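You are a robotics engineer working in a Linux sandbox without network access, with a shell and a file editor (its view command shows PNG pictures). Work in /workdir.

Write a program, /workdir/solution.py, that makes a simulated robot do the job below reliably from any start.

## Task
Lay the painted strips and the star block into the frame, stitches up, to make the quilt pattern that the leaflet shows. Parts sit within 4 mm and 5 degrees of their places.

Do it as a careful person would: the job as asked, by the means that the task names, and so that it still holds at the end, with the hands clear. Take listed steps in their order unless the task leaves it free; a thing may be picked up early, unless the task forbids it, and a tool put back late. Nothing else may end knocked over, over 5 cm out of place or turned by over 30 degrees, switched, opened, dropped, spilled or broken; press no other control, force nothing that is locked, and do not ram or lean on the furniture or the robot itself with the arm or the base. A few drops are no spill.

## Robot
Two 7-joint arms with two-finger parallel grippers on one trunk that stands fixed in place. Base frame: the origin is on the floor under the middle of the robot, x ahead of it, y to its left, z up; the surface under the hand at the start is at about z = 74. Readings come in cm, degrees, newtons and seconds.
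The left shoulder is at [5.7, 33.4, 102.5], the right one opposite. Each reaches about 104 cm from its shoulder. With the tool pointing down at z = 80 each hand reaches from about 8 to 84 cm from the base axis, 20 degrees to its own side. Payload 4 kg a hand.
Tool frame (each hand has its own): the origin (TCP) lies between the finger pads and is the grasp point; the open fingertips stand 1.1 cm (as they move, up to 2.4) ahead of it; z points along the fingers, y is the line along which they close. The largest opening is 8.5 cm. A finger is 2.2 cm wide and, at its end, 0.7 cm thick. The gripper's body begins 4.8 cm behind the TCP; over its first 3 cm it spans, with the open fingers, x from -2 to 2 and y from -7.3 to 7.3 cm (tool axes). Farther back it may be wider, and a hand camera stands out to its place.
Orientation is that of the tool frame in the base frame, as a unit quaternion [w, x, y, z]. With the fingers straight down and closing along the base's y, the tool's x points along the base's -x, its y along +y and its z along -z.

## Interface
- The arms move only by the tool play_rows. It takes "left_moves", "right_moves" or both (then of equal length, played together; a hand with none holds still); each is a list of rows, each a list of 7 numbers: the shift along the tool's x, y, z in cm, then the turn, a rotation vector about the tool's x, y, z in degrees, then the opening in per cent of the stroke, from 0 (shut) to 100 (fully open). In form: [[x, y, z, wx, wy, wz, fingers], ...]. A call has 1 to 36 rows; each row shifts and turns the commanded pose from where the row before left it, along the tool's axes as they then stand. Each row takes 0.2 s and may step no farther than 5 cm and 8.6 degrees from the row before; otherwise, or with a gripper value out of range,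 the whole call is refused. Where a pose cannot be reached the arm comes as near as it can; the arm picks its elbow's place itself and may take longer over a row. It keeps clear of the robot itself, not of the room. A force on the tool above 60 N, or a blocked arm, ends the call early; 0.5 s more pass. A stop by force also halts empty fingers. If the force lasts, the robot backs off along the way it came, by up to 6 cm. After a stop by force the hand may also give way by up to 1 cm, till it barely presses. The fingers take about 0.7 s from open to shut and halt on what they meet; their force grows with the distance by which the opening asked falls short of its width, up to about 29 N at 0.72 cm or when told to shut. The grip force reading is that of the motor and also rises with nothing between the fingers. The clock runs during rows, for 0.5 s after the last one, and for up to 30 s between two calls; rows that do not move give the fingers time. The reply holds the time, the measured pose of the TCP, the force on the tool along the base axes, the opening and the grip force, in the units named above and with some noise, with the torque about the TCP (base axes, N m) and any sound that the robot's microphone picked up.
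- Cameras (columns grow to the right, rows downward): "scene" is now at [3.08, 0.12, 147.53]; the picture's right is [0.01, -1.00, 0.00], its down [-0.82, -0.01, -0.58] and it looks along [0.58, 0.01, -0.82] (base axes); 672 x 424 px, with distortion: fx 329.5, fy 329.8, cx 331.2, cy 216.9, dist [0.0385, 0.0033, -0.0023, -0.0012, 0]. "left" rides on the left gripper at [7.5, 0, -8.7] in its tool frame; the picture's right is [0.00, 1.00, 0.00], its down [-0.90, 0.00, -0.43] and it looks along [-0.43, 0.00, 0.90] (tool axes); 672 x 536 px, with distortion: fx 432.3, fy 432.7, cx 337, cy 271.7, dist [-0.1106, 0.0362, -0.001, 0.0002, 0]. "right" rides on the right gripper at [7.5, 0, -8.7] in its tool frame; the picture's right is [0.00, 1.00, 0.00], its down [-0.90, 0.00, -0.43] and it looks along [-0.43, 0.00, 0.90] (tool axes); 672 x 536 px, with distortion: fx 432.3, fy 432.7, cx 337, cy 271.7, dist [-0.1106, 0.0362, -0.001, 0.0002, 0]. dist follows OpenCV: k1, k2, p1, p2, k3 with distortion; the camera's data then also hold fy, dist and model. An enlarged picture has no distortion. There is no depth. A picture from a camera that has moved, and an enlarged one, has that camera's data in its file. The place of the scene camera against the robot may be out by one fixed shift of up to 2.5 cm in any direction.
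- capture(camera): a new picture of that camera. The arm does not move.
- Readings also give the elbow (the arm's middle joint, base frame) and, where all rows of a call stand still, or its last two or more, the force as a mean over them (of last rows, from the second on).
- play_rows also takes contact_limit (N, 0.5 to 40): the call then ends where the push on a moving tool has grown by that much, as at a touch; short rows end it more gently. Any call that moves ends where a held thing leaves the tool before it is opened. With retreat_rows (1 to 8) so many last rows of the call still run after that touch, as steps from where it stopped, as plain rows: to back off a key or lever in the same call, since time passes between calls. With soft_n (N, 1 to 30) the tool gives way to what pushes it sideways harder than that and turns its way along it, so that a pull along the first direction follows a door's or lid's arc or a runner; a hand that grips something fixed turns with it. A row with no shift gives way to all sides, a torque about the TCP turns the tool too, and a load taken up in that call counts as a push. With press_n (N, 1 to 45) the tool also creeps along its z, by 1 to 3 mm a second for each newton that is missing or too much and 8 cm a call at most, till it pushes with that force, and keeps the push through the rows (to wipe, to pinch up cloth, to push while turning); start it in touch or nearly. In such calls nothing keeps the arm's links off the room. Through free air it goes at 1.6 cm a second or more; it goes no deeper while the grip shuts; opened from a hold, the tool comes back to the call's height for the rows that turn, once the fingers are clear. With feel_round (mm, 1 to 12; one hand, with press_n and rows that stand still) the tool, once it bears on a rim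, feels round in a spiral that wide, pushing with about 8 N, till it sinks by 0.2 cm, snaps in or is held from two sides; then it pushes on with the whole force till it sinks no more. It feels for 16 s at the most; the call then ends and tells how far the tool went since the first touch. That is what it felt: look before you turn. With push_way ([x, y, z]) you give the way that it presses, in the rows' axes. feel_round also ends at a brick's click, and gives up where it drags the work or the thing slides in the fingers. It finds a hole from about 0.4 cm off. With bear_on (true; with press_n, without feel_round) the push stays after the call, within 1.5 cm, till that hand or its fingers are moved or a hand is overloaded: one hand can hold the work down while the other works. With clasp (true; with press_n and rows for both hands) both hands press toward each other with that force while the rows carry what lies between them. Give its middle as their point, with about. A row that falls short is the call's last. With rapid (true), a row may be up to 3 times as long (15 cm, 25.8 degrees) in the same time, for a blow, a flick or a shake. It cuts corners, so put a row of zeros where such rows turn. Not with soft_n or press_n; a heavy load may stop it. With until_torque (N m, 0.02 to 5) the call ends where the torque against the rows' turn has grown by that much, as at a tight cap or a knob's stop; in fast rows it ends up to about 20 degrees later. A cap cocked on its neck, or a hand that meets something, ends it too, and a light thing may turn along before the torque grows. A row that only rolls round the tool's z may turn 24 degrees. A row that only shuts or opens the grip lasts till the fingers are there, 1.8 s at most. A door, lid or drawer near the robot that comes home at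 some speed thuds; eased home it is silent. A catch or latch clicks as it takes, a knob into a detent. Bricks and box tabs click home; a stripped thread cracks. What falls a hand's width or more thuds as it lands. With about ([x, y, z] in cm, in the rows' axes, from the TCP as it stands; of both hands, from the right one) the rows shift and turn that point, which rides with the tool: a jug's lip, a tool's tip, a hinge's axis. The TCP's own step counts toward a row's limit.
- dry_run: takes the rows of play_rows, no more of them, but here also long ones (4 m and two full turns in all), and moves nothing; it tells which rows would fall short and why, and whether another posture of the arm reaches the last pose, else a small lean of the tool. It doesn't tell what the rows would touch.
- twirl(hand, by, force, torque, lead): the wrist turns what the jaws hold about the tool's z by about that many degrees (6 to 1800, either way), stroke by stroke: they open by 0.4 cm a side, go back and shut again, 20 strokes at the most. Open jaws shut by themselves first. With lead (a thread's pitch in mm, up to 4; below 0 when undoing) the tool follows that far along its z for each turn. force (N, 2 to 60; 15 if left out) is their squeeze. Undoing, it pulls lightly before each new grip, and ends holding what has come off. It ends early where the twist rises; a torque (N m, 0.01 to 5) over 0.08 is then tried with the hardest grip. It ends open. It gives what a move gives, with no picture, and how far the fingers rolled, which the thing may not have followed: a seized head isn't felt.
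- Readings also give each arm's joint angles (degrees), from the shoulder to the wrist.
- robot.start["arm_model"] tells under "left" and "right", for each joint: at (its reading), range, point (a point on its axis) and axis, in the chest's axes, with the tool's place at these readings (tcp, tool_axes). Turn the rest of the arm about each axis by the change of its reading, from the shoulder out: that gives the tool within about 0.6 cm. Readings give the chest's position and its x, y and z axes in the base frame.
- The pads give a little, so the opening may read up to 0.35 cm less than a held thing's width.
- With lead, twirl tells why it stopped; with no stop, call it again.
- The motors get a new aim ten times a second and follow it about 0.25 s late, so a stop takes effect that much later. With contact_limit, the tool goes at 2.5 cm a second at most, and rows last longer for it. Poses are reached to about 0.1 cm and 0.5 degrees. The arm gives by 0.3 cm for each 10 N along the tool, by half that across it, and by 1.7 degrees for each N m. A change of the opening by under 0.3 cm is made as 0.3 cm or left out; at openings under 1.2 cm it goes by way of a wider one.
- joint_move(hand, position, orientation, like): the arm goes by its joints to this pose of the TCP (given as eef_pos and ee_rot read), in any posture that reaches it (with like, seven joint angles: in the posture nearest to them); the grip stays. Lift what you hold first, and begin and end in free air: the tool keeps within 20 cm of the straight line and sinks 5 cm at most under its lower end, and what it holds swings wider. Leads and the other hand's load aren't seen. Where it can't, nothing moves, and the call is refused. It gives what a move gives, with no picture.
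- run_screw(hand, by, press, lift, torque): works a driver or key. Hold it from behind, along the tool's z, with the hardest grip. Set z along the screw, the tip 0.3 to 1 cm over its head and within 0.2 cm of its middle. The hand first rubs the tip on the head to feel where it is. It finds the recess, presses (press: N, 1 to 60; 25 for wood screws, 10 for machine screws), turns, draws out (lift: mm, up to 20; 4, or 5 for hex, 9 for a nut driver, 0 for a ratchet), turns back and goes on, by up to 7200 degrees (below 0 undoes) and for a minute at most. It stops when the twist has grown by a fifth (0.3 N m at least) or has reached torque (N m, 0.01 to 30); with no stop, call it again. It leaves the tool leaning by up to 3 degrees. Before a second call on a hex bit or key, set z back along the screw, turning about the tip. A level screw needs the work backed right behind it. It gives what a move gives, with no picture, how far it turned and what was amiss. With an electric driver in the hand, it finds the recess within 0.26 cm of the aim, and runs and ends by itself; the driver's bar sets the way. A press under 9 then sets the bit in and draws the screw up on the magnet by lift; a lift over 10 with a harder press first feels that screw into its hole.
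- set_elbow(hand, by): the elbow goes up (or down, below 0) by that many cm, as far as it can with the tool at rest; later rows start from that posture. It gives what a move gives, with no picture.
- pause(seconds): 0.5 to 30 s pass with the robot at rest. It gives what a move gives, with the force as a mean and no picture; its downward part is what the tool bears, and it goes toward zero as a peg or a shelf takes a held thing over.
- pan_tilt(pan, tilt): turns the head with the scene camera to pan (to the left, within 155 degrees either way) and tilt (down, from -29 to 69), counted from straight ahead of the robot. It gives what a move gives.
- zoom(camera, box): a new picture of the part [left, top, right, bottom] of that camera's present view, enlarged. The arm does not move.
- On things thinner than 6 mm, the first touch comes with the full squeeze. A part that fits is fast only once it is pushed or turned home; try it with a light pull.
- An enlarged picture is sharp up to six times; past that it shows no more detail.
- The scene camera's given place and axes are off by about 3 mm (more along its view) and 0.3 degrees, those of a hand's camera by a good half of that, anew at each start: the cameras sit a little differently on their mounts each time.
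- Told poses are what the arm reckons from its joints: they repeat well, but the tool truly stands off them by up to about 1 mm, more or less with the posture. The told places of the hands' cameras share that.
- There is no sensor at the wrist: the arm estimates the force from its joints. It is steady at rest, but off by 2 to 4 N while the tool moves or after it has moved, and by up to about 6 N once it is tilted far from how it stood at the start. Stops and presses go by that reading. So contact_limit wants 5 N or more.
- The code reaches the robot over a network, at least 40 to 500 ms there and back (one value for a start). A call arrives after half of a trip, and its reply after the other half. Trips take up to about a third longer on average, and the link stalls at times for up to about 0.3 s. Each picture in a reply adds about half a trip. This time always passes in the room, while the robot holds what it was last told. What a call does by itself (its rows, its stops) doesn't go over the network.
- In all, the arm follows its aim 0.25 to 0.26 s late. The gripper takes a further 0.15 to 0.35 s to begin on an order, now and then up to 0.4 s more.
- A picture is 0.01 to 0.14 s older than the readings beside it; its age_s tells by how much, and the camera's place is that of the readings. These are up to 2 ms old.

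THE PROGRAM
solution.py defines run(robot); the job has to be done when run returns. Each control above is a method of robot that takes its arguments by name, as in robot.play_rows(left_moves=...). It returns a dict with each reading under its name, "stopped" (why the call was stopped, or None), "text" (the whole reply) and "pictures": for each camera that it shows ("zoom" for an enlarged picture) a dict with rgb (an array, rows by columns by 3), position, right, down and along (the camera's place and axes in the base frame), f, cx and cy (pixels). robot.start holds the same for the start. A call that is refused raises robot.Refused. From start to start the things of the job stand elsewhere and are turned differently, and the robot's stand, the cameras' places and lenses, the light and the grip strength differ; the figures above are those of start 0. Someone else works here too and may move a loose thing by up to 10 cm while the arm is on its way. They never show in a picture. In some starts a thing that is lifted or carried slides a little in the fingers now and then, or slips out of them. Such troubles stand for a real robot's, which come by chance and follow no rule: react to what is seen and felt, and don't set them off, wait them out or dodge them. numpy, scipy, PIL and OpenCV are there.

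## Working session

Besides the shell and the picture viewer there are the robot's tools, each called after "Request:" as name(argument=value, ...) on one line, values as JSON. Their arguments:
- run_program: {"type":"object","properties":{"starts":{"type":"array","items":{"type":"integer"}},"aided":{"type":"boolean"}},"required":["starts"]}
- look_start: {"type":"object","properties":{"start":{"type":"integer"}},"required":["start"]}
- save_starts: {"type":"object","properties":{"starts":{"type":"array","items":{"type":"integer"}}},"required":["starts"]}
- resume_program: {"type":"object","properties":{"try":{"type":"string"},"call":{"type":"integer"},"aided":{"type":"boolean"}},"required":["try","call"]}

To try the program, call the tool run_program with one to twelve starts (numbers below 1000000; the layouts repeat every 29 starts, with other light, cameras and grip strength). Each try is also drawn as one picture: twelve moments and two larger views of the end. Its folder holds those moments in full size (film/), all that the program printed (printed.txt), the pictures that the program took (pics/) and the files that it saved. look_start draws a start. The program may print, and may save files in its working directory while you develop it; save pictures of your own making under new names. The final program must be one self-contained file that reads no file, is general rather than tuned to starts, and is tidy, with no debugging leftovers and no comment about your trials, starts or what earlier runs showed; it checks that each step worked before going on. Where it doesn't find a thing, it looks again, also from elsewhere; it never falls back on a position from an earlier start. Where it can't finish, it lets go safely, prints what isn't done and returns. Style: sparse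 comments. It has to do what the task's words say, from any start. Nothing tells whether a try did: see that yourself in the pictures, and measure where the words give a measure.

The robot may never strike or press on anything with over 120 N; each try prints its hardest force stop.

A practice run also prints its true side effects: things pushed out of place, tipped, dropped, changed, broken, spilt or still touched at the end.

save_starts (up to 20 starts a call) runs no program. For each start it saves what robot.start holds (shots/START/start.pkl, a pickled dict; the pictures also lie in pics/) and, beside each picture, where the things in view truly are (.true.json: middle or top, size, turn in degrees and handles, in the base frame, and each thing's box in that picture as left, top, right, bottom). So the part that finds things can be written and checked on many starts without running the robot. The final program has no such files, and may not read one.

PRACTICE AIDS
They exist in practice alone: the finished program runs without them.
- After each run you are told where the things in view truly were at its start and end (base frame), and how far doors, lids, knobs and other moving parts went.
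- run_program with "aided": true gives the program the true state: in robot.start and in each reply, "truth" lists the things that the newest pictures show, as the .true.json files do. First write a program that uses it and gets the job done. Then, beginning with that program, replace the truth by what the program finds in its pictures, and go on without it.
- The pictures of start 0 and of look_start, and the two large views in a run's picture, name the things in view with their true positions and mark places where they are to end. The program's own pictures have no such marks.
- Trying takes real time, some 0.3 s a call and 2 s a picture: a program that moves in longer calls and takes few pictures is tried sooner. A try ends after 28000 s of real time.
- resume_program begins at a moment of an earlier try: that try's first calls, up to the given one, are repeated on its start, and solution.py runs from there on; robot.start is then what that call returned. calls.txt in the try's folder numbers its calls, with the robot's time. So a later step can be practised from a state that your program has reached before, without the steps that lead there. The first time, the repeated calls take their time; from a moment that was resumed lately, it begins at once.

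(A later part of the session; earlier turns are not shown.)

```bash
cd /workdir; cat src/e_bench.py src/f_plan.py
```

```text
class Bench:
    """What is known of the work place. The leaflet's top is the frame's far side."""

    def __init__(self, frame, board, standing, rng):
        self.frame, self.board, self.standing, self.rng = frame, board, standing, rng
        self.floor, self.table = frame[2, 3], board.pose[2, 3] - BOARD / 2
        self.parts, self.laid = log_cabin(), []

    def level(self, point):
        """The height of the bare surface under a point."""
        if np.abs(carry(inverse(self.frame), point)[:2]).max() < FRAME_OUTER:
            return self.floor
        return self.table + BOARD * (np.abs(carry(inverse(self.board.pose), point)[:2]) < self.board.half[:2]).all()

    def others(self, *parts):
        return [part for part in self.parts if part not in parts and part.pose is not None]

    def loose(self):
        return [part for part in self.parts if part not in self.laid]

    def loose_but(self, part):
        return [other for other in self.others(part) if other not in self.laid]

    def rim(self):
        bar = rigid(((FRAME_OUTER + FRAME_INNER) / 2, 0, (FRAME_RIM - FRAME_BASE) / 2))
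        size = (FRAME_OUTER - FRAME_INNER, 2 * FRAME_OUTER, FRAME_RIM + FRAME_BASE)
        return [Box(size, self.frame @ spin(z=90 * k) @ bar) for k in range(4)]

    def fixtures(self):
        cleats = [Box((2 * FRAME_OUTER + 2.8, 8.4, FRAME_BASE), self.frame @ spin(z=yaw) @ rigid(-UP * FRAME_BASE / 2)) for yaw in (0, 90)]
        base = Box((2 * FRAME_INNER, 2 * FRAME_INNER, FRAME_BASE), self.frame @ rigid(-UP * FRAME_BASE / 2))
        return [Box((400, 400, 40), rigid(UP * (self.table - 20))), self.board, base, *cleats, *self.rim(), *self.standing]

    def obstacles(self, *without):
        return self.fixtures() + self.others(*without)

    def place_of(self, part):
        left, right, bottom, top = part.cells
        middle = (CELL * ((bottom + top) / 2 - 5), CELL * (5 - (left + right) / 2), part.half[2])
        return self.frame @ rigid(middle) @ spin(z=90 * (right - left > top - bottom))

    def outward(self, part):
        """The direction from the part's place to the side of the frame that it runs along; zero for the block."""
        place = self.place_of(part)
        return place[:3, 1] * np.sign(place[:3, 1] @ (place[:3, 3] - self.frame[:3, 3])) * (not part.square)

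    def slot(self, part):
        """The part's place, closed up to what lies outside it."""
        return shifted(self.place_of(part), self.outward(part) * part.slack)

    def wall_height(self, part, pose, way):
        """How high the rim or the laid part stands that adjoins this side of the part."""
        point = carry(pose, way * (part.half + 0.8) + UP * (0.5 - part.half[2]))
        return max([2 * other.half[2] for other in self.laid if other.distance(point) < 0], default=FRAME_RIM)

    def misfit(self, part, pose):
        """How far the part is off its slot: along, across, up and turned."""
        slot = self.slot(part)
        turned = wrap(heading(pose[:3, 0]) - heading(slot[:3, 0]), 90 if part.square else 180)
        top = part.at(pose).corners()[1::2, 2] - self.floor - 2 * part.half[2]
        return np.abs(np.r_[carry(inverse(slot), pose[:3, 3])[:2], np.abs(top).max(), turned])

    def over_frame(self, part):
        return part.pose is not None and np.abs(carry(inverse(self.frame), part.skin(1.0))[:, :2]).max(1).min() < FRAME_INNER + 0.5

    def confirm(self, part, views):
        """Whether the views show the part down in its slot with its mark up; if so its pose is set."""
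        slot = self.slot(part)
        hidden = self.near(part, slot) + self.rim()
        pose, support = fit_pose(views, outline_lines(part, top_only=True), slot, (0.25, 0.25, 0.2, 1, 2, 2), hidden=hidden)
        fits = (self.misfit(part, pose) < (0.55, 0.45, 0.4 * part.half[2], 4)).all()
        if support < 0.4 or not fits or (mark_strength(part, views, pose, UP, hidden) or 0) < 0.4:
            return False
        part.pose = lying(part, levelled(pose), self.floor)
        return True

    def settle(self, part):
        """Puts a measured pose right down on the surface, where it nearly rests on it."""
        corners = part.corners()
        low = corners[np.argsort(corners[:, 2])[:4]]
        if np.abs(low[:, 2] - self.level(part.pose[:3, 3])).max() < 0.28:
            part.pose = lying(part, levelled(part.pose), self.level(part.pose[:3, 3]))
        elif abs(low[0, 2] - self.level(low[0])) < 0.3:
            part.pose = lying(part, part.pose, self.level(low[0]))

    def near(self, part, pose):
        return [other for other in self.others(part) if other.distance(part.at(pose).skin(2.0)).min() < 4]

    def search(self, parts, views, area, propped=False):
        """Looks for parts of one paint in an area, and sets their poses; None for those that it doesn't find."""
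        for part in parts:
            part.pose = None
        alike, found = [other for other in self.others() if other.paint == parts[0].paint], []
        height = 2 * parts[0].half[2]
        levels = self.table + np.array([1.7, height, height + BOARD] + [height + 2.5, height + 4] * propped)
        for seed in seeds(parts[-1], views, levels, area, alike + self.standing, len(parts) + 3):
            shown, hidden = best_views(views, parts[0].at(seed), 4), self.near(parts[0], seed)
            rests = [self.level(seed[:3, 3])]
            if propped:
                rests += [rests[0] + rise for rise in (0.6, 1.8, 3.0)]
            if shown:
                found.append([identify(part, shown, seed, rests, self.rng, hidden) for part in parts])
        best = missing = [(LEAST_SCORE, None, False)] * len(parts)
        for choice in itertools.permutations(found + [missing] * len(parts), len(parts)):
            results = [row[k] for k, row in enumerate(choice)]
            boxes = [part.at(pose) for part, (_, pose, _) in zip(parts, results) if pose is not None]
            pairs = list(itertools.combinations(boxes, 2)) + list(itertools.product(boxes, self.others()))
            if sum(r[0] for r in results) > sum(r[0] for r in best) and all(a.distance(b.skin(1.0)).min() > -0.5 for a, b in pairs):
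                best = results
        for part, (_, pose, _) in zip(parts, best):
            part.pose = pose
            if pose is not None:
                self.settle(part)

    def search_all(self, views):
        x, y = self.frame[:2, 3]
        area = (x - 40, x + 32, y - 60, y + 60)
        for part in self.loose():
            part.pose = None
        for paint in PAINT:
            parts = [part for part in self.loose() if part.paint == paint]
            for propped in (False, True):
                if any(part.pose is None for part in parts):
                    self.search(parts, views, area, propped)
            for view in views:
                view.paints.clear()


BODY = [Box((7.8, 12.8, 6.0), rigid((0, 0, -10.8))), Box((9.4, 9.4, 20.0), rigid((0, 0, -23.0))),
        Box((7.0, 9.5, 5.5), rigid((6.8, 0, -10.4)))]


@functools.lru_cache(None)
def tool_points(gap):
    fingers = [box.skin(0.55 if box.half[0] < 1.2 else 1.3) for box in finger_boxes(gap)]
    return np.vstack(fingers + [box.skin(2.4) for box in BODY])


def clearance(poses, points, boxes, cap=2.0):
    """The least distance, up to the cap, between the boxes and the points as they ride on these poses."""
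    cloud = np.vstack([carry(pose, points) for pose in poses])
    for box in boxes:
        corners = box.corners()
        near = cloud[cloud[:, 2] < corners[:, 2].max() + cap]
        near = near[((near > corners.min(0) - cap) & (near < corners.max(0) + cap)).all(1)]
        if len(near):
            cap = min(cap, box.distance(near).min())
        if cap < 0:
            break
    return cap


class Grasp:
    """A way to hold a part: `tool` is the tool's pose in the part's axes."""

    def __init__(self, part, down, across, offset, pitch, depth, roll=0.0):
        self.width = 2 * abs(across @ part.half)
        axes = rigid(rotation=np.stack([np.cross(across, down), across, down], 1))
        tip = rigid((offset, 0, depth - abs(down @ part.half))) @ spin(y=pitch)
        self.tool = backed(axes @ tip, fingertip(self.width))
        self.swing = spin(x=roll)
        self.opening = self.width + 0.9 + 2.5 * abs(np.sin(np.radians(roll)))
        self.cost = 0.25 * abs(offset) + 0.1 * abs(pitch) + 0.25 * abs(roll) + 5 * max(0.9 - depth, 0)

    def on(self, pose):
        tip = rigid((0, 0, fingertip(self.width)))
        return pose @ self.tool @ tip @ self.swing @ inverse(tip)


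def sides_of(part):
    """The part's axis that points down now, and those across which the fingers can close."""
    axis = np.abs(part.pose[2, :3]).argmax()
    across = [sign * np.eye(3)[k] for k in range(3) for sign in (1, -1) if k != axis and part.half[k] < 3.7]
    return -np.sign(part.pose[2, axis]) * np.eye(3)[axis], across


def offsets_along(half):
    most = max(half - 1.5, 0)
    return np.linspace(-most, most, 2 * int(np.ceil(most / 1.2)) + 1)


def laying_grasps(part):
    """Shallow grasps from the stitched face that leave the nearer end in the camera's view."""
    down, sides = sides_of(part)
    for across, pitch in itertools.product(sides, (0, -5, 5, -10, 10, -15, 15, -20, 20)):
        if np.isclose(abs(across @ part.half), part.half[1]):
            for offset in offsets_along(part.half[0]):
                grasp = Grasp(part, down, across, offset, pitch, GRIP_DEPTH - 0.35 * abs(np.sin(np.radians(pitch))))
                ends = carry(inverse(grasp.tool @ CAMERA), part.corners())
                if (ends[:, 1] / ends[:, 2]).min() > -0.5:
                    yield grasp


def deep_grasps(part, pitches, rolls=(0,), offsets=None, depths=(1.5,)):
    down, sides = sides_of(part)
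    for across, pitch, roll, most in itertools.product(sides, pitches, rolls, depths):
        slant = 1.1 * abs(np.sin(np.radians(pitch))) + 1.7 * abs(np.sin(np.radians(roll)))
        depth = min(most, 2 * abs(down @ part.half) - 0.35) - slant
        for offset in offsets or offsets_along(abs(np.cross(across, down) @ part.half)):
            if depth > 0.25:
                yield Grasp(part, down, across, offset, pitch, depth, roll)


def turned_alike(part, pose):
    """The poses that look the same as this one."""
    return [pose @ spin(z=yaw) for yaw in range(0, 360, 90 if part.square else 180)]


def seated(bench, part, hold, pose, width):
    """The tool pose that holds the part at this pose, raised till the fingers clear the neighbours."""
    tool, walls = pose @ inverse(hold), bench.rim() + [other for other in bench.laid if other is not part]
    for rise in np.arange(0.03, 0.75, 0.04):
        if clearance([shifted(tool, UP * rise)], tool_points(round(width + 0.5, 1)), walls, 0.2) > 0.1:
            return shifted(tool, UP * rise), rise
    return None, None


def laying_pose(bench, hand, part, hold, width, slot):
    """Of the ways round in which a held part fits its slot, the one that the hand does best; with its cost."""
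    options = []
    for pose in turned_alike(part, slot):
        tool = pose @ inverse(hold)
        if in_reach(hand, tool) and in_reach(hand, shifted(tool, UP * (2 * part.half[2] + 0.5))):
            cost = 0.5 * max(stretch(hand, tool) - 69, 0) + 0.03 * max(abs(attitude(hand, tool)[2] - 20) - 120, 0)
            options.append((cost, pose))
    for cost, pose in sorted(options, key=lambda option: option[0]):
        tool, rise = seated(bench, part, hold, pose, width)
        if tool is not None and clearance([tool], tool_points(round(width, 1)), bench.standing + bench.loose_but(part), 0.3) > 0.2:
            return cost + 2 * rise, pose
    return None, None


def entries(bench, hand, part, hold, slot):
    """The ways into the slot, the best first. The part is tilted so that one end, or corner, dips in short of its wall.

    Each way is that pose and the directions, in the slot's axes, in which the part then slides to the wall.
    """
    axes, options = np.eye(3)[:1 + part.square], []
    for signs in itertools.product((1, -1), repeat=len(axes)):
        ways = axes * np.array(signs)[:, None]
        lead, trail = (bench.wall_height(part, slot, sign * ways[0]) for sign in (1, -1))
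        length = 2 * part.half[0] - ENTRY_GAP
        tilt = np.clip((0.6 + trail - lead) / length, 0.01, 0.16)
        window, corner = length * tilt + lead - trail, (ways.sum(0) - UP) * part.half
        pose = slot @ rigid(corner - ENTRY_GAP * ways.sum(0) + UP * (lead - window / 2))
        pose = shifted(pose @ spin(*np.degrees(tilt) * np.cross(UP, ways.sum(0))) @ rigid(-corner), -ENTRY_GAP * bench.outward(part))
        tool = pose @ inverse(hold)
        if window > 0.4 and in_reach(hand, tool, -0.7):
            options.append((trail - lead + 0.1 * max(stretch(hand, tool) - 69, 0) + 0.01 * lean_of(tool), pose, ways))
    return [option[1:] for option in sorted(options, key=lambda option: option[0])]


def taking_cost(bench, hand, part, grasp, ignore=()):
    """What speaks against taking the part so; None if it can't be done."""
    tool = grasp.on(part.pose)
    if lean_of(tool) > 50 or not (in_reach(hand, tool) and in_reach(hand, backed(tool, APPROACH), -0.4)):
        return None
    poses, points = [backed(tool, by) for by in (0, 1.5, APPROACH)], tool_points(round(grasp.opening, 1))
    room = clearance(poses, points, bench.others(part, *ignore) + bench.standing, 0.7)
    if room < 0.08 or clearance(poses[:1], points, bench.fixtures(), 0.2) < 0.08:
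        return None
    across = max(-SIDE[hand] * tool[1, 3], 0)
    return grasp.cost + 6 * (0.7 - room) + 0.3 * max(stretch(hand, tool) - 69, 0) + 0.08 * across + 0.03 * lean_of(tool)


def ranked(bench, part, grasps, ignore=()):
    """The hands and grasps that can take the part, the best first."""
    options = [(taking_cost(bench, hand, part, grasp, ignore), hand, grasp) for grasp in grasps for hand in HANDS]
    return sorted((option for option in options if option[0] is not None), key=lambda option: option[0])


def plan_laying(bench, part):
    """The best hand and grasp that take the part straight to its place, or None."""
    best, least, slot = None, np.inf, bench.slot(part)
    for cost, hand, grasp in ranked(bench, part, laying_grasps(part)):
        if cost >= least:
            break
        more, _ = laying_pose(bench, hand, part, inverse(grasp.tool), grasp.width, slot)
        if more is not None and cost + more < least:
            best, least = (hand, grasp), cost + more
    return best


def resting_pose(bench, hand, part, hold, width, now):
    """A tool pose that sets the held part down in the open, with its stitches up if the hand can lean so far; or None."""
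    edge = bench.board.corners()[:, 0].min()
    spots = itertools.product(edge + np.array([-4, -8, -12, -16, 4, 9]), bench.frame[1, 3] + np.arange(-32, 33, 4))
    spots = sorted(spots, key=lambda spot: np.hypot(spot[0] - 42, 0.5 * (spot[1] - 12 * SIDE[hand])) + bench.rng.uniform(0, 4))
    axis = 2 if hold[2, 2] < -0.5 else np.abs(hold[2, :3]).argmax()
    flat = rigid(rotation=Rotation.align_vectors([UP], [-np.sign(hold[2, axis]) * np.eye(3)[axis]])[0].as_matrix())
    yaws = sorted(range(0, 360, 30), key=lambda yaw: np.linalg.norm(twist(now, spin(z=yaw) @ flat @ inverse(hold))[3:]))
    around, skin = bench.others(part) + bench.rim() + bench.standing, part.at(np.eye(4)).skin(0.9)
    for room, (x, y), yaw in itertools.product((3.5, 2.0), spots, yaws):
        pose = rigid((x, y, 0)) @ spin(z=yaw) @ flat
        pose = lying(part, pose, bench.level(pose[:3, 3] + UP * bench.table))
        tool = pose @ inverse(hold)
        if not in_reach(hand, tool, 3) or clearance([pose], skin, around, room) < room:
            continue
        even = {bench.level(corner) for corner in Box(2 * part.half + 3, pose).corners()}
        if len(even) == 1 and clearance([tool, backed(tool, 4)], tool_points(round(width + 0.9, 1)), bench.obstacles(part), 0.3) > 0.15:
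            return tool
    return None
```

```bash
cd /workdir; cat src/b_vision.py
```

```text
def lookup(image, uv):
    flat = uv.reshape(-1, 2).astype(np.float32)
    count = len(flat)
    padded = np.resize(flat, (count // 1024 + 1, 1024, 2))
    values = cv2.remap(image, padded, None, cv2.INTER_LINEAR, borderMode=cv2.BORDER_REPLICATE)
    return values.reshape(-1, *image.shape[2:])[:count].reshape(*uv.shape[:-1], *image.shape[2:])


def chroma(rgb):
    log = np.log(rgb + 8.0)
    return np.stack([log[..., 0] - log[..., 1], log[..., 2] - log[..., 1], log.max(-1)], -1)


def colour_cast(picture):
    """The tint of the largest near-neutral bright area, which is the table top."""
    tint = chroma(cv2.blur(picture["rgb"].astype(np.float32), (5, 5)))[::3, ::3].reshape(-1, 3)
    tint = tint[tint[:, 2] > np.median(tint[:, 2]) - 0.1]
    centre = np.array([0.05, -0.04])
    for radius in (0.18, 0.1, 0.05, 0.03):
        near = np.linalg.norm(tint[:, :2] - centre, axis=1) < radius
        if near.any():
            centre = np.median(tint[near, :2], axis=0)
    return centre


def resembles(tint, colour):
    a, b, spread_a, spread_b = colour
    far = ((tint[..., 0] - a) / spread_a) ** 2 + ((tint[..., 1] - b) / spread_b) ** 2
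    return (1 / (1 + (far / 3) ** 3)).astype(np.float32)


def told_pose(picture):
    axes = np.stack([picture["right"], picture["down"], picture["along"]], 1)
    return rigid(picture["position"], Rotation.from_matrix(axes).as_matrix())


class View:
    """A picture with its camera. `mount` corrects the told camera pose; `tool` and `gap` place the fingers in it."""

    def __init__(self, picture, cast, mount, tool=None, gap=None):
        self.told = told_pose(picture)
        self.pose, self.tool = self.told @ mount, tool
        self.focal = np.array([picture["f"], picture.get("fy", picture["f"])])
        self.centre = np.array([picture["cx"], picture["cy"]])
        self.lens = np.array(picture.get("dist", np.zeros(5)), float)
        self.rgb = picture["rgb"].astype(np.float32)
        self.smooth = cv2.GaussianBlur(self.rgb, (0, 0), 0.7)
        self.tint = chroma(self.smooth) - np.r_[cast, 0].astype(np.float32)
        self.free = np.zeros(self.rgb.shape[:2], np.float32)
        self.free[2:-2, 2:-2] = 1
        self.paints = {}
        if tool is not None:
            for box in finger_boxes(gap):
                self.blank(self.free, Box(2 * box.half + (0.2, 0.08, 0.1), tool @ box.pose))
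        self.tint[..., 2] -= np.percentile(self.tint[..., 2][self.free > 0], 60)

    @property
    def eye(self):
        return self.pose[:3, 3]

    def project(self, points):
        local = carry(inverse(self.pose), points)
        depth = np.maximum(local[..., 2], 0.05)
        x, y = local[..., 0] / depth, local[..., 1] / depth
        k1, k2, p1, p2, _ = self.lens
        r2 = np.minimum(x * x + y * y, 2.5)
        scale = 1 + k1 * r2 + k2 * r2 * r2
        bent = np.stack([x * scale + 2 * p1 * x * y + p2 * (r2 + 2 * x * x),
                         y * scale + 2 * p2 * x * y + p1 * (r2 + 2 * y * y)], -1)
        return np.clip(bent * self.focal + self.centre, -5000, 5000)

    def rays(self, uv):
        matrix = np.array([[self.focal[0], 0, self.centre[0]], [0, self.focal[1], self.centre[1]], [0, 0, 1]])
        flat = cv2.undistortPoints(np.asarray(uv, float).reshape(-1, 1, 2), matrix, self.lens).reshape(-1, 2)
        return unit(np.c_[flat, np.ones(len(flat))] @ self.pose[:3, :3].T)

    def blank(self, image, box):
        outline = cv2.convexHull(self.project(box.skin(2.0)).round().astype(np.int32))
        cv2.fillConvexPoly(image, outline, 0)

    def shows(self, points):
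        return lookup(self.free, self.project(points)) > 0.99

    def paint(self, name):
        """How much each pixel looks like this paint, 0 to 1."""
        if name not in self.paints:
            light = self.tint[..., 2]
            low, high = BRIGHTNESS.get(name, (-3.0, 3.0))
            like = resembles(self.tint, PAINT[name]) * np.clip(np.minimum(light - low, high - light) / 0.15 + 0.5, 0, 1)
            if name == "white":
                small = cv2.resize(np.where(self.free > 0, light, 1), None, fx=0.125, fy=0.125, interpolation=cv2.INTER_AREA)
                size = int(0.125 * self.focal[0] * 6.0 / max(self.eye[2] - TABLE_GUESS - 4, 8)) | 1
                around = cv2.morphologyEx(small, cv2.MORPH_OPEN, cv2.getStructuringElement(cv2.MORPH_ELLIPSE, (size, size)))
                like *= np.clip((light - cv2.resize(around, light.shape[::-1]) - 0.05) / 0.1, 0, 1)
            self.paints[name] = like.astype(np.float32)
        return self.paints[name]


class Edges:
    """Sample points on the edges of a box, each with the normals of the two faces that meet there."""

    def __init__(self, half, spacing, most):
        rows = []
        for k in range(3):
            i, j = (k + 1) % 3, (k + 2) % 3
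            count = int(np.clip(round(2 * half[k] / spacing), 3, most))
            run = 2 * half[k] - 0.3
            for si, sj, step in itertools.product((-1, 1), (-1, 1), range(count)):
                one, two, along = si * np.eye(3)[i], sj * np.eye(3)[j], np.eye(3)[k]
                point = one * half[i] + two * half[j] + along * run * ((step + 0.5) / count - 0.5)
                rows.append(np.r_[point, one, two, along * run / count, np.sqrt(2 * half[k]) / count])
        rows = np.array(rows)
        self.point, self.one, self.two, self.run, self.weight = rows[:, :3], rows[:, 3:6], rows[:, 6:9], rows[:, 9:12], rows[:, 12]

    def seen_from(self, eye):
        """How squarely each of the two faces is seen, and the direction across the edge from the first to the second."""
        sight = eye[..., None, :] - self.point
        one, two = (sight * self.one).sum(-1), (sight * self.two).sum(-1)
        norm = np.hypot(one, two)
        one, two = one / norm, two / norm
        return one, two, one[..., None] * self.two - two[..., None] * self.one


def agreement(part, edges, views, rotations, positions, blur):
    """For many poses at once: how well the outline and the paint of the part agree with the views, 0 to 1."""
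    total, weight = np.zeros(len(positions)), np.full(len(positions), 1.0)
    for view in views:
        one, two, across = edges.seen_from(np.einsum("nji,nj->ni", rotations, view.eye - positions))
        reach = max(blur, 1.6 * np.linalg.norm(view.eye - positions[0]) / view.focal[0])
        local = edges.point + np.stack([-across, across]) * reach
        uv = view.project(local @ rotations.transpose(0, 2, 1) + positions[:, None])
        colour, like = lookup(view.smooth, uv), lookup(view.paint(part.paint), uv)
        contrast = np.linalg.norm(colour[0] - colour[1], axis=-1) / (colour.mean((0, 3)) + 25)
        first, second = one > 0, two > 0
        counted = (first | second) * (lookup(view.free, uv).min(0) > 0.99) * edges.weight
        if part.paint in PALE:
            first, second = first & (rotations[:, 2] @ edges.one.T > 0.6), second & (rotations[:, 2] @ edges.two.T > 0.6)
        painted = np.where(first & second, like.mean(0), (like[0] - like[1]) * (1.0 * first - second))
        sharp = np.minimum(contrast / 0.3, 1)
        total += (counted * np.where(first | second, 0.6 * painted + 0.4 * sharp, 0.8 * sharp)).sum(1)
        weight += counted.sum(1)
    return total / weight


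def search_pose(part, views, pose, spread, rng, rounds=6):
    """Random search round a pose; the spread is that of a step in the part's axes."""
    edges, first = Edges(part.half, 1.5, 6), np.array(spread, float) + 1e-6
    mean, scale = np.zeros(6), first
    for blur in np.geomspace(0.45, 0.1, rounds):
        tries = mean + rng.standard_normal((110, 6)) * scale
        tries[0] = mean
        rotations = pose[:3, :3] @ Rotation.from_rotvec(tries[:, 3:], degrees=True).as_matrix()
        positions = carry(pose, tries[:, :3])
        score = agreement(part, edges, views, rotations, positions, blur) - 0.002 * ((tries / first) ** 2).sum(1)
        best = np.argsort(-score)[:10]
        mean, scale = tries[best[:5]].mean(0), 0.75 * tries[best].std(0) + 0.25 * scale
    return rigid(positions[best[0]], rotations[best[0]])


def trace(view, points, runs, across, reach, hidden=(), ridge=False):
    """Finds the edge (or line of stitches) near each short piece of line. Returns its offset, a weight and what is in view."""
    pixel = np.linalg.norm(points - view.eye, axis=1) / view.focal[0]
    span = max(reach, 2 * pixel.mean())
    flank = 0.2 if ridge else pixel.mean()
    steps = np.arange(-span - 2 * flank, span + 2 * flank, pixel.mean() / 2)
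    lines = points[:, None] + runs[:, None] * np.linspace(-0.45, 0.45, 7)[:, None]
    uv = view.project(lines[:, :, None] + across[:, None, None] * steps[:, None])
    seen = (lookup(view.free, view.project(lines)) > 0.99).all(1)
    for box in hidden:
        seen &= ~box.hides(view.eye, lines[:, ::3], 0.03).any(1)
    profile = lookup(view.smooth if pixel.mean() < 0.03 else view.rgb, uv).mean(1)
    usable = lookup(view.free, uv[:, 3]) > 0.99
    k = int(round(2 * flank / pixel.mean()))
    before, after = np.roll(profile, k, 1), np.roll(profile, -k, 1)
    if ridge:
        response = np.linalg.norm(profile - (before + after) / 2, axis=2) - 0.5 * np.linalg.norm(before - after, axis=2)
        response = cv2.GaussianBlur(response, (0, 0), max(0.1 / pixel.mean(), 1), sigmaY=0.01)
    else:
        response = np.linalg.norm(before - after, axis=2)
    strength = response / (profile.mean(2).mean(1, keepdims=True) + 25)
    peak = (response >= np.roll(response, 1, 1)) & (response >= np.roll(response, -1, 1)) & (np.abs(steps) <= span) & usable
    best = (peak * np.sqrt(np.clip(strength, 0, 0.6)) * np.exp(-0.7 * (steps / span) ** 2)).argmax(1)
    rows, near = np.arange(len(best))[:, None], np.clip(best[:, None] + np.arange(-3, 4), 0, len(steps) - 1)
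    mass = np.maximum(response[rows, near] - 0.6 * response[rows, best[:, None]], 0) + 1e-9
    clear = np.clip((strength[rows[:, 0], best] - 0.05) / 0.15, 0, 1) * peak[rows[:, 0], best]
    return (mass * steps[near]).sum(1) / mass.sum(1), clear * seen / pixel, seen


def outline_lines(part, stitched=True, top_only=False):
    """Returns a function that lists the lines of the part that an eye, in the part's axes, can see."""
    edges = Edges(part.half, 0.6, 14)
    length = 2 * part.half[0] - 0.2
    count = int(length / 0.9) if part.paint != "red" and stitched else 0
    seam = np.array([(length * ((i + 0.5) / count - 0.5), 0, part.half[2]) for i in range(count)]).reshape(-1, 3)

    def lines(eye):
        one, two, across = edges.seen_from(eye)
        depth = np.abs(np.stack([edges.two, edges.one]) @ part.half) * 2
        narrow = np.stack([one, two]) * depth < 0.12
        keep = ((one > 0) | (two > 0)) & ~((one > 0) & (two > 0) & narrow.any(0))
        if top_only:
            keep &= edges.point[:, 2] > part.half[2] - 1e-6
        rounding = 0.05 * (np.abs(one) + np.abs(two) - 1) * ((one > 0) * 1.0 - (two > 0))
        found = [((edges.point - across * rounding[:, None])[keep], edges.run[keep], across[keep], False)]
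        if count and unit(eye - seam[count // 2])[2] > 0.35:
            runs = np.tile([length / count, 0, 0], (count, 1))
            found.append((seam, runs, unit(np.cross(eye - seam, runs)), True))
        return found
    return lines


def frame_lines(eye):
    """The lines of the empty frame, whose origin is the middle of its floor."""
    points, runs = [], []
    for k in range(4):
        out, along = spin(z=90 * k)[:3, :2].T
        rims = [(FRAME_OUTER, FRAME_RIM)] if eye @ out < FRAME_OUTER - 0.3 else []
        rims.append((FRAME_PANEL, 0) if eye @ out < FRAME_INNER + 1 else (FRAME_INNER, FRAME_RIM))
        for half, z in rims:
            points += [out * half + along * t + UP * z for t in np.linspace(0.8 - half, half - 0.8, 16)]
            runs += [along] * 16
    points, runs = np.array(points), np.array(runs)
    return [(points, runs, unit(np.cross(eye - points, runs)), False)]


def constraints(view, lines, pose, reach, hidden=()):
    """Rows that tie a step of the pose to where its lines are found, the offsets, their weights and the count in view."""
    rotation, found, in_view = pose[:3, :3], [], 0
    for points, runs, across, ridge in lines(carry(inverse(pose), view.eye)):
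        offset, weight, seen = trace(view, carry(pose, points), runs @ rotation.T, across @ rotation.T, reach, hidden, ridge)
        rows = np.c_[across, np.radians(np.cross(points, across)), offset, weight * (2 if ridge else 1)]
        found.append(rows[weight > 0])
        in_view += seen.sum()
    found = np.vstack(found)
    return found[:, :6], found[:, 6], found[:, 7], in_view


def solve(rows, offset, weight, prior, spread, reach):
    """Robust least squares for a step that is drawn toward `prior` by its spread."""
    step, stiff = np.zeros(rows.shape[1]), 1 / np.asarray(spread, float) ** 2
    for width in np.geomspace(max(reach, 0.04), max(reach / 4, 0.03), 5):
        trust = weight ** 2 / (1 + ((offset - rows @ step) / width) ** 2) ** 2
        step = np.linalg.solve((rows.T * trust) @ rows + np.diag(stiff), (rows.T * trust) @ offset + stiff * prior)
    return step


def fit_pose(views, lines, pose, spread, reaches=(0.3, 0.15, 0.08), hidden=(), prior=None):
    """Fits a pose to the lines in the views. Returns it with the share of the lines that lie where they should."""
    prior = pose if prior is None else prior
    for reach in reaches:
        rows, offset, weight, counts = zip(*(constraints(view, lines, pose, reach, hidden) for view in views))
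        rows, offset, weight = np.vstack(rows), np.concatenate(offset), np.concatenate(weight)
        step = solve(rows, offset, weight, twist(pose, prior), spread, reach)
        pose = stepped(pose, step)
    pixel = np.mean([np.linalg.norm(view.eye - pose[:3, 3]) / view.focal[0] for view in views])
    good = (np.abs(offset - rows @ step) < 0.03 + pixel) & (weight * pixel > 0.2)
    return pose, good.sum() / (sum(counts) + 3)


def mark_strength(part, views, pose, normal, hidden=()):
    """How clearly the face with this normal shows stitches or the star; None if no view sees it."""
    axis, strengths = np.abs(normal).argmax(), []
    across = np.eye(3)[1 if axis != 1 else 2]
    for view in views:
        middle = normal * part.half
        if unit(carry(inverse(pose), view.eye) - middle) @ normal < 0.22:
            continue
        if part.paint == "red":
            along = np.cross(normal, across)
            points = carry(pose, [middle + a * along + b * across for a in (-0.3, 0, 0.3) for b in (-0.3, 0, 0.3)])
            value = 1.0 * (lookup(view.tint, view.project(points))[:, 0] < 0.6)
        else:
            along = np.arange(0.25 - part.half[0], part.half[0] - 0.25, 0.06)[:, None] * np.eye(3)[0]
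            points = carry(pose, middle + along)
            sideways = np.linspace(-0.42, 0.42, 15)[:, None] * (pose[:3, :3] @ across)
            light = lookup(view.tint, view.project(points[:, None] + sideways))[..., 2]
            light -= np.median(light[:, [0, 1, 2, -3, -2, -1]], axis=1, keepdims=True)
            dashes = light[:, 3:-3] * (-1 if part.paint in PALE + ("yellow", "orange") else 1)
            value = np.clip((dashes.max(1) - 0.07) / 0.08, 0, 1)
            value = 2.5 * np.abs(value - value[np.arange(len(value)) - 7])
        seen = view.shows(points)
        for box in hidden:
            seen &= ~box.hides(view.eye, points)
        if seen.mean() > 0.25:
            strengths.append(min(value[seen].mean(), 1.0))
    return max(strengths, default=None)


class Seam:
    """The pattern of light and dark along the top of a held part, as the hand camera saw it when the fingers shut."""

    def __init__(self, part, view, hold):
        axis = np.abs(hold[0, :2]).argmax()
        along = np.arange(0.15 - part.half[axis], part.half[axis] - 0.15, 0.04)
        points = UP * part.half[2] + np.outer(along, np.eye(3)[axis])
        points = points[view.shows(carry(view.tool @ hold, points))]
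        self.points = points + np.multiply.outer((-0.07, 0.07), np.eye(3)[1 - axis])[:, None]
        self.pattern = self.read(view, hold[None])[0]

    def read(self, view, holds):
        poses = view.tool @ holds
        points = self.points @ poses[:, None, :3, :3].swapaxes(2, 3) + poses[:, None, None, :3, 3]
        light = lookup(view.tint, view.project(points))[..., 2].mean(1)
        return unit(light - cv2.blur(light, (23, 1)) + 1e-6)

    def follow(self, view, hold, pad, rng):
        """The hold after any slide or swing between the pads, and how well the pattern then matches."""
        spread, best = np.array([0.08, 0.3, 2.0]), np.zeros(3)
        for count, scale in ((1, 0), (2500, 1.5), (200, 0.4), (200, 0.15), (200, 0.05)):
            tries = best + rng.standard_normal((count, 3)) * spread * scale * rng.choice((0.3, 1, (3 if scale > 1 else 1)), (count, 3))
            tries[0] = best
            holds = np.array([rigid(pad + (x, 0, z)) @ spin(y=pitch) @ rigid(-pad) @ hold for x, z, pitch in tries])
            match = self.read(view, holds) @ self.pattern
            k = (match - 0.04 * np.log1p((tries / spread) ** 2).sum(1)).argmax()
            best = tries[k]
            if count == 1 and match[k] > 0.85:
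                break
        return holds[k], match[k]


def plan_map(view, image, z, area, cell):
    """The image as seen from straight above, on the level z; rows run along x and columns along y."""
    x, y = np.meshgrid(np.arange(area[0], area[1], cell), np.arange(area[2], area[3], cell), indexing="ij")
    points = np.dstack([x, y, np.full_like(x, z)])
    return lookup(image, view.project(points)), points


def seeds(part, views, levels, area, known, count):
    """Places and headings where the views show a patch of the part's paint and size on one of these levels."""
    cell, layers, likes = 0.3, [], []
    for view in views:
        free = view.free.copy()
        for box in known:
            view.blank(free, box)
        layers.append(np.dstack([view.paint(part.paint) * free, free]))
    for z in levels:
        maps, points = zip(*(plan_map(view, layer, z, area, cell) for view, layer in zip(views, layers)))
        total = np.sum(maps, 0)
        likes.append(total[..., 0] / (total[..., 1] + 0.3))
    reach = int(part.half[0] / cell) + 7
    x, y = np.mgrid[-reach:reach + 1, -reach:reach + 1] * cell
    yaws, scores = np.arange(0, 180, 7.5 if part.half[0] > 4 else 15), []
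    for yaw in np.radians(yaws):
        over = np.maximum(np.abs(x * np.cos(yaw) + y * np.sin(yaw)) - part.half[0],
                          np.abs(y * np.cos(yaw) - x * np.sin(yaw)) - part.half[1])
        inside, ring = over < 0, (over > 0.7) & (over < 1.6)
        kernel = (inside / inside.sum() - 0.9 * ring / ring.sum()).astype(np.float32)
        scores.append(np.max([cv2.filter2D(like, -1, kernel, borderType=cv2.BORDER_CONSTANT) for like in likes], 0))
    best, turn, points, found = np.max(scores, 0), np.argmax(scores, 0), points[0], []
    least = max(0.12, 0.3 * best.max())
    while len(found) < count and best.max() > least:
        spot = np.unravel_index(best.argmax(), best.shape)
        found.append(rigid(points[spot]) @ spin(z=yaws[turn[spot]]))
        best[part.at(found[-1]).distance(points) < 1.0 + 0.15 * part.half[0]] = 0
    return found
```

```bash
cd /workdir; cat src/c_locate.py; cat dev/x_log.py; cat dev/res.sh dev/mk.sh dev/ed.py; ls dev runs
```

```text
def lying(part, pose, level):
    """The pose raised or lowered till the part's lowest corner is on this level."""
    return shifted(pose, UP * (level - part.at(pose).corners()[:, 2].min()))


def spread_of(pose, sideways, up, yaw, tilt):
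    """The spread of a step in the part's own axes, from one given for the room's."""
    upright = np.arange(3) == np.abs(pose[2, :3]).argmax()
    return np.r_[np.where(upright, up, sideways), np.where(upright, yaw, tilt)]


def likeness(part, views, pose):
    return agreement(part, Edges(part.half, 0.8, 12), views, pose[None, :3, :3], pose[None, :3, 3], 0.1)[0]


def judge(part, views, pose, hidden=()):
    """Polishes a pose and turns its z toward the mark. Returns (score, pose, whether the mark was seen)."""
    pose, support = fit_pose(views, outline_lines(part, stitched=False), pose, spread_of(pose, 0.5, 0.25, 5, 3), hidden=hidden)
    marks = [mark_strength(part, views, pose, sign * UP, hidden) for sign in (1, -1)]
    front, back = (0.2 if mark is None else mark for mark in marks)
    if back > front or (back == front and pose[2, 2] < 0):
        pose = pose @ spin(x=180)
    return 0.6 * likeness(part, views, pose) + 0.4 * support + 0.15 * (max(front, back) - 0.5), pose, max(front, back) > 0.4


def identify(part, views, seed, levels, rng, hidden=()):
    """The best of the ways in which the part can lie near the seed: on the first level, or propped on things."""
    shapes = [np.eye(4), spin(x=90)]
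    if part.half[0] < 3:
        shapes += [spin(y=90), spin(z=90) @ spin(x=90)]
    results, yaw = [], np.clip(40 / part.half[0], 6, 25)
    for shape, level in itertools.product(shapes, levels):
        pose = lying(part, seed @ shape, level)
        if level == levels[0]:
            spread = spread_of(pose, 0.7, 0.3, yaw, 4) * (1, 1, 1, 0, 1, 1)
            results.append(judge(part, views, search_pose(part, views, pose, spread, rng), hidden))
        else:
            results.append(judge(part, views, search_pose(part, views, pose, spread_of(pose, 0.8, 0.7, yaw, 12), rng, 10), hidden))
    return max(results, key=lambda result: result[0])


def find_frame(view, z, area):
    """Where the view shows a dark square ring round a light floor, or None."""
    cell = 0.3
    dark, points = plan_map(view, (view.tint[..., 2] < -0.8) * view.free, z + FRAME_RIM, area, cell)
    x, y = np.mgrid[-52:53, -52:53] * cell
    found = []
    for yaw in range(-45, 45, 3):
        c, s = np.cos(np.radians(yaw)), np.sin(np.radians(yaw))
        out = np.maximum(np.abs(x * c + y * s), np.abs(y * c - x * s))
        ring, inside = (out > FRAME_INNER) & (out < FRAME_OUTER), (out > FRAME_INNER - 3) & (out < FRAME_INNER - 1)
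        score = cv2.filter2D(dark, -1, (ring / ring.sum() - inside / inside.sum()).astype(np.float32))
        spot = np.unravel_index(score.argmax(), score.shape)
        found.append((score[spot], rigid(points[spot] - UP * FRAME_RIM) @ spin(z=yaw)))
    score, pose = max(found, key=lambda result: result[0])
    return pose if score > 0.4 else None


def calibrate(views, frame, floor):
    """Fits the frame and the camera's mount to views from several sides, given the level of the frame's floor."""
    mount = np.eye(4)
    for reach in (0.8, 0.5, 0.3, 0.15, 0.08, 0.08):
        blocks = []
        for view in views:
            rows, offset, weight, _ = constraints(view, frame_lines, frame, reach)
            blocks.append(np.c_[rows, -rows @ as_step_of(view.pose, frame), offset, 0.25 * weight])
        block = np.vstack(blocks)
        level = rigid((*frame[:2, 3], floor)) @ spin(z=heading(frame[:3, 0]))
        step = solve(block[:, :12], block[:, 12], block[:, 13], np.r_[twist(frame, level), twist(mount, np.eye(4))],
                     (2, 2, 0.005, 0.02, 0.02, 5, 0.2, 0.2, 0.2, 0.12, 0.12, 0.12), reach)
        frame, mount = stepped(frame, step[:6]), stepped(mount, step[6:])
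        for view in views:
            view.pose = view.told @ mount
    return frame, mount


def coloured_area(views, frame, cell):
    """A map of where the surface round the frame is coloured rather than grey, with the point of each cell."""
    total, (x, y, z) = 0, frame[:3, 3]
    for view in views:
        coloured = (np.linalg.norm(view.tint[..., :2], axis=2) > 0.19) * view.free
        layers, points = plan_map(view, np.dstack([coloured, view.free]), z - FRAME_BASE, (x - 35, x + 35, y - 70, y + 70), cell)
        total = total + layers
    return total[..., 0] / (total[..., 1] + 1e-3) > 0.5, points


def find_board(views, frame):
    """The board: the wooden rectangle round the frame."""
    wood, points = coloured_area(views, frame, 0.25)
    local = carry(inverse(frame), points)[..., :2]
    bounds = np.array([[-FRAME_OUTER, FRAME_OUTER]] * 2)
    for axis, end in itertools.product((0, 1, 0), (0, 1)):
        across, outward = local[..., 1 - axis], local[..., axis] * (2 * end - 1)
        band = (across > bounds[1 - axis, 0]) & (across < bounds[1 - axis, 1]) & (outward > FRAME_OUTER)
        order = np.argsort(outward[band])
        bounds[axis, end] = outward[band][order][np.cumsum(wood[band][order] - 0.7).argmax()] * (2 * end - 1)
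    return Box((*np.diff(bounds)[:, 0], BOARD), frame @ rigid((*bounds.mean(1), -FRAME_BASE - BOARD / 2)))


def find_clutter(views, frame, board):
    """Boxes for bulky things beside the board."""
    coloured, points = coloured_area(views, frame, 0.5)
    disc = cv2.getStructuringElement(cv2.MORPH_ELLIPSE, (19, 19))
    bulky = cv2.morphologyEx((coloured & (board.distance(points) > 2)).astype(np.uint8), cv2.MORPH_OPEN, disc)
    count, labels = cv2.connectedComponents(bulky)
    blobs = [points[labels == k] for k in range(1, count)]
    return [Box(np.ptp(blob, axis=0) + UP * 12, rigid((blob.min(0) + blob.max(0)) / 2)) for blob in blobs]


def matched_points(views):
    """Points in the room, from features that two views share."""
    sift, features, found = cv2.SIFT_create(900), [], [np.zeros((0, 3))]
    for view in views:
        keys, words = sift.detectAndCompute(view.rgb.mean(2).astype(np.uint8), view.free.astype(np.uint8))
        if len(keys) > 2:
            features.append((view.eye, view.rays([key.pt for key in keys]), words))
    for (eye_a, rays_a, words_a), (eye_b, rays_b, words_b) in itertools.combinations(features, 2):
        matches = cv2.BFMatcher().knnMatch(words_a, words_b, 2)
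        pairs = np.array([(m.queryIdx, m.trainIdx) for m, n in matches if m.distance < 0.8 * n.distance], int).reshape(-1, 2)
        a, b = rays_a[pairs[:, 0]], rays_b[pairs[:, 1]]
        normal = np.cross(a, b)
        square = (normal ** 2).sum(1) + 1e-9
        range_a, range_b = ((np.cross(eye_b - eye_a, ray) * normal).sum(1) / square for ray in (b, a))
        on_a, on_b = eye_a + a * range_a[:, None], eye_b + b * range_b[:, None]
        good = (square > 0.03) & (range_a > 5) & (range_b > 5) & (np.linalg.norm(on_a - on_b, axis=1) < 0.3)
        found.append((on_a + on_b)[good] / 2)
    return np.vstack(found)


def find_leaflet(views, board, rng):
    """A list with a box for the upright printed sheet and what lies behind it; empty if none is seen."""
    points = matched_points(views)
    points = points[(points[:, 2] > board.pose[2, 3] + 1) & (board.distance(points) < 45)]
    best = points[:0]
    for _ in range(600 * (len(points) > 20)):
        a, b, c = points[rng.choice(len(points), 3, replace=False)]
        normal = unit(np.cross(b - a, c - a) + 1e-9)
        near = points[np.abs((points - a) @ normal) < 0.35]
        if abs(normal[2]) < 0.7 and len(near) > len(best):
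            best = near
    if len(best) < 20:
        return []
    middle = best.mean(0)
    normal = np.linalg.svd(best - middle, full_matrices=False)[2][2]
    normal *= np.sign(normal @ (middle - board.pose[:3, 3]))
    side = unit(np.cross(UP, normal))
    face = rigid(middle, np.stack([normal, side, np.cross(normal, side)], 1))
    local = carry(inverse(face), best)
    across = local[(np.linalg.norm(local[:, None] - local, axis=2) < 4).sum(1) > 2, 1]
    foot = (board.pose[2, 3] - middle[2]) / face[2, 2]
    low, high = np.array([0, across.min() - 2, foot]), np.array([12, across.max() + 2, foot + 45])
    return [Box(high - low, face @ rigid((low + high) / 2))]


def best_views(views, box, count):
    """A few views that show the box well, from different sides."""
    middle, chosen = box.pose[:3, 3], []
    worth = np.array([view.shows(box.skin(1.0)).mean() ** 2 / np.linalg.norm(view.eye - middle) for view in views])
    sights = unit(np.array([view.eye for view in views]) - middle)
    least = 0.1 * worth.max()
    while len(chosen) < count and worth.max() > least:
        chosen.append(views[worth.argmax()])
        worth = worth * np.minimum(np.linalg.norm(sights - sights[worth.argmax()], axis=1) / 0.6, 1)
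    return chosen


# ---- development harness ----
import time, traceback, pickle, io, sys, os
RESUME=None
LOG=open('log.txt','w',buffering=1); T0=time.time(); STATE={'n':0,'view':None,'t':0,'like':None,'fit':(None,None),'mark':None}
def log(*a): print('%4d %5.0f'%(STATE['n'],STATE['t']),*a,file=LOG)
_print=print
def fmt(x):
    if isinstance(x,np.ndarray): return (str(np.r_[x[:3,3],Rotation.from_matrix(x[:3,:3]).as_euler('xyz',degrees=True)].round(2)) if x.shape==(4,4) else str(x.round(2)))
    if isinstance(x,Part): return x.name
    if isinstance(x,Arm): return x.hand
    if isinstance(x,Grasp): return 'G'+fmt(x.tool)
    if isinstance(x,View): return 'V%d'%x.n
    if isinstance(x,(float,np.floating)): return '%.2f'%x
    if isinstance(x,(list,tuple)): return '('+', '.join(fmt(y) for y in x[:6])+')'
    return str(x)[:60]
np.set_printoptions(suppress=True,linewidth=200)
class Spy:
    def __init__(s,r): s.r=r; s.start=r.start; s.Refused=r.Refused
    def __getattr__(s,k):
        def f(**kw):
            rep=getattr(s.r,k)(**kw); STATE['n']+=1; STATE['t']=rep.get('time_s',STATE['t']); STATE['rep']=rep
            STATE['stop']=rep.get('stopped')
            if rep.get('stopped') and kw.get('contact_limit')!=6: log('   STOP',rep['stopped'][:90],rep.get('left_wrist_force'),rep.get('right_wrist_force'))
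            if k=='play_rows':
                for line in rep['text'].split('\n'):
                    if 'sound' in line or 'heard' in line: log('   SOUND',line[:150])
            return rep
        return f
_look=Arm.look
def look(self,*a,**k):
    v=_look(self,*a,**k); v.n=STATE['n']; STATE['view']=v; VIEWS[v.n]=(self.hand,self.cast,self.mount,self.pose,self.gap)
    return v
VIEWS={}; SNAPS=[]; Arm.look=look
def snap(job,tag,views):
    b=job.bench; held={a.part.name:a.pose@a.hold for a in job.arms.values() if a.part}
    SNAPS.append(dict(tag=tag,n=STATE['n'],views=[v.n for v in views],frame=b.frame,parts={p.name:held.get(p.name,p.pose) for p in b.parts},laid=[p.name for p in b.laid],held=list(held)))
def spy(owner,name,after=None,enter=False,before=None):
    old=getattr(owner,name) if owner else globals()[name]
    def f(*a,**k):
        args=a[1:] if owner else a
        if before: before(*a,**k)
        if enter: log(name,*map(fmt,args))
        r=old(*a,**k)
        if after: after(r,*a,**k)
        return r
    setattr(owner,name,f) if owner else globals().__setitem__(name,f)
def save_state(j,*a):
    b=j.bench; box=lambda x:(2*x.half,x.pose)
    STATE.setdefault('states',{})[STATE['n']]=dict(frame=b.frame,board=box(b.board),standing=[box(x) for x in b.standing],poses=[p.pose for p in b.parts],laid=[b.parts.index(p) for p in b.laid],
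        seen={b.parts.index(p):v for p,v in j.last_seen.items()},arms={h:{k:v for k,v in vars(a).items() if k not in('robot','part')} for h,a in j.arms.items()})
    dump()
def dump(): pickle.dump((VIEWS,SNAPS,STATE.get('states')),open('dbg.pkl','wb'))
spy(Job,'advance',enter=True,before=save_state)
for n in ('hunt','survey_again','set_down','set_aside','hand_over','tip_up','pick','recover'): spy(Job,n,enter=True)
spy(Job,'measure_frame',lambda r,j,arm,f:log('frame',arm.hand,fmt(r[0]),twist(np.eye(4),arm.mount).round(2)))
def after_survey(r,j):
    log('standing',[(b.pose[:3,3].round().tolist(),b.half.round().tolist()) for b in j.bench.standing],'missing',[p.name for p in j.bench.parts if p.pose is None])
spy(Job,'survey',after_survey)
spy(Job,'inspect',lambda r,j,p:(log('  inspected',fmt(p.pose),STATE.get('judge')),snap(j,'inspect',STATE['round'])))
spy(Job,'look_round',lambda r,*a:STATE.__setitem__('round',r))
spy(None,'judge',lambda r,*a:STATE.__setitem__('judge',(float(round(r[0],2)),bool(r[2]))))
spy(None,'likeness',lambda r,*a:STATE.__setitem__('like',round(r,2)))
spy(None,'mark_strength',lambda r,*a:STATE.__setitem__('mark',r and round(r,2)))
spy(None,'fit_pose',lambda r,*a,**k:STATE.__setitem__('fit',(round(r[1],2),twist(a[2],r[0]).round(2))))
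spy(Job,'close_on',lambda r,j,arm,p,g,*a:log('  closed gap',arm.gap,'fit',*STATE['fit'],STATE['like'],'hold',fmt(arm.hold)))
_fol=Seam.follow
def follow(s,view,hold,*a):
    r=_fol(s,view,hold,*a); log('  hold %.2f'%r[1],'' if np.allclose(hold,r[0]) else 'MOVED '+str((r[0]-hold)[[0,2],3].round(2))+' %.1f'%twist(hold,r[0])[4],'F',STATE['force']); return r
Seam.follow=follow
spy(Job,'check_hold',lambda r,j,*a:snap(j,'hold',[STATE['view']]))
_read=Arm.read
def read(self,rep): _read(self,rep); STATE['force']=rep[self.hand+'_wrist_force']
Arm.read=read
def rel(arm): return twist(STATE['slot'],arm.pose@arm.hold).round(2)
spy(Job,'enter',lambda r,j,arm,seam,slot,rise,entry,ways:log('  entered',r,rel(arm),'rise %.2f top %.2f'%(rise,arm.part.at(arm.pose@arm.hold).corners()[::2,2].max()-j.bench.floor)),before=lambda j,arm,seam,slot,*a:STATE.__setitem__('slot',slot))
spy(Arm,'slide',lambda r,arm,way,d:log('  slid',(STATE['slot'][:3,:3].T@way).round()[:2],STATE['from'][:3],'->',rel(arm),'stop' if STATE['stop'] else 'free','F',STATE['force']),before=lambda arm,*a:STATE.__setitem__('from',rel(arm)))
_mis=Bench.misfit
def misfit(b,p,pose): r=_mis(b,p,pose); STATE['mis']=(r,twist(b.slot(p),pose)[:3].round(2)); STATE['mark']=None; return r
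Bench.misfit=misfit
def after_confirm(r,b,p,views):
    if not r or p not in b.laid or p is b.parts[-1] or len(b.laid)==16: log('  confirm',r,p.name,STATE['mis'][0][2:].round(2),STATE['mis'][1],'fit',STATE['fit'][0],'mark',STATE['mark'])
    STATE.setdefault('conf',[]).append((STATE['n'],p.name,bool(r),*map(float,STATE['mis'][0]),float(STATE['fit'][0]),STATE['mark']))
    if p not in b.laid: snap(STATE['job'],'review',views)
spy(Bench,'confirm',after_confirm)
_run=run
_init=Job.__init__
def init(self,robot):
    STATE['job']=self
    if not RESUME: return _init(self,robot)
    s=pickle.load(open('/workdir/runs/%s/dbg.pkl'%RESUME[0],'rb'))[2][RESUME[1]]; STATE['n']=RESUME[1]
    self.robot,self.rng,self.arms=robot,np.random.default_rng(0),{}
    for h in HANDS:
        a=self.arms[h]=Arm.__new__(Arm); vars(a).update(s['arms'][h],robot=robot,part=None)
    b=self.bench=Bench(s['frame'],Box(*s['board']),[Box(*x) for x in s['standing']],self.rng)
    for p,pose in zip(b.parts,s['poses']): p.pose=pose
    b.laid=[b.parts[i] for i in s['laid']]; self.last_seen={b.parts[i]:v for i,v in s['seen'].items()}
    Job.survey=lambda self:None
Job.__init__=init
def print(*a,**k):
    if 'file' in k: _print(*a,**k)
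    else: log('!!',*a); STATE.setdefault('said',[]).append(' '.join(map(str,a))[:60])
def run(robot):
    try: _run(Spy(robot))
    except Exception: log(traceback.format_exc()); _print(traceback.format_exc()[-500:])
    b=STATE['job'].bench
    _print('laid',len(b.laid) if b else None,'real %.0f cpu %.0f'%(time.time()-T0,time.process_time()),[x.replace('Setback: ','') for x in STATE.get('said',[])[:5]])
    dump(); pickle.dump(STATE.get('conf'),open('conf.pkl','wb'))
#!/bin/bash
# res.sh RUNDIR CALL : build solution.py that resumes from that state
cd /workdir; dev/mk.sh dev/x_log.py; sed -i "s/^RESUME=None/RESUME=('$1',$2)/" solution.py
#!/bin/bash
cd /workdir; dev/build.sh; cat dev/core.py $1 > solution.py; python3 -m pyflakes solution.py 2>/dev/null | head; python3 -c "import ast;ast.parse(open('solution.py').read())"
def sub(path, old, new, count=1):
    s=open(path).read(); assert s.count(old)>=1, (path, old[:60]); open(path,'w').write(s.replace(old,new,count))
def cut(path, start, end, new):
    s=open(path).read(); i=s.index(start); j=s.index(end,i) if end else len(s); open(path,'w').write(s[:i]+new+s[j:])
A,B,C_,D,E_,F,G=('/workdir/src/'+n for n in ('a_geometry.py','b_vision.py','c_locate.py','d_arm.py','e_bench.py','f_plan.py','g_job.py'))
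H='/workdir/dev/x_log.py'
dev:
ba.py
build.sh
col.py
core.py
dev_mont.py
ed.py
frames.pkl
m1.py
mk.sh
plib.py
q.py
res.sh
show.py
sv.py
t_c.py
t_cast.py
t_fix.py
t_loc.py
t_plan.py
t_seam.py
t_seam2.py
t_sur.py
t_tr.py
t_w.py
util.py
x_geo.py
x_ins.py
x_log.py
x_probe.py

runs:
003_start0
004_start0
005_start0
006_start0
007_start0
007_start1
007_start12
007_start18
007_start21
007_start24
007_start5
007_start7
008_start0
009_start0
010_start0
011_start0
012_start30
012_start41
012_start47
```

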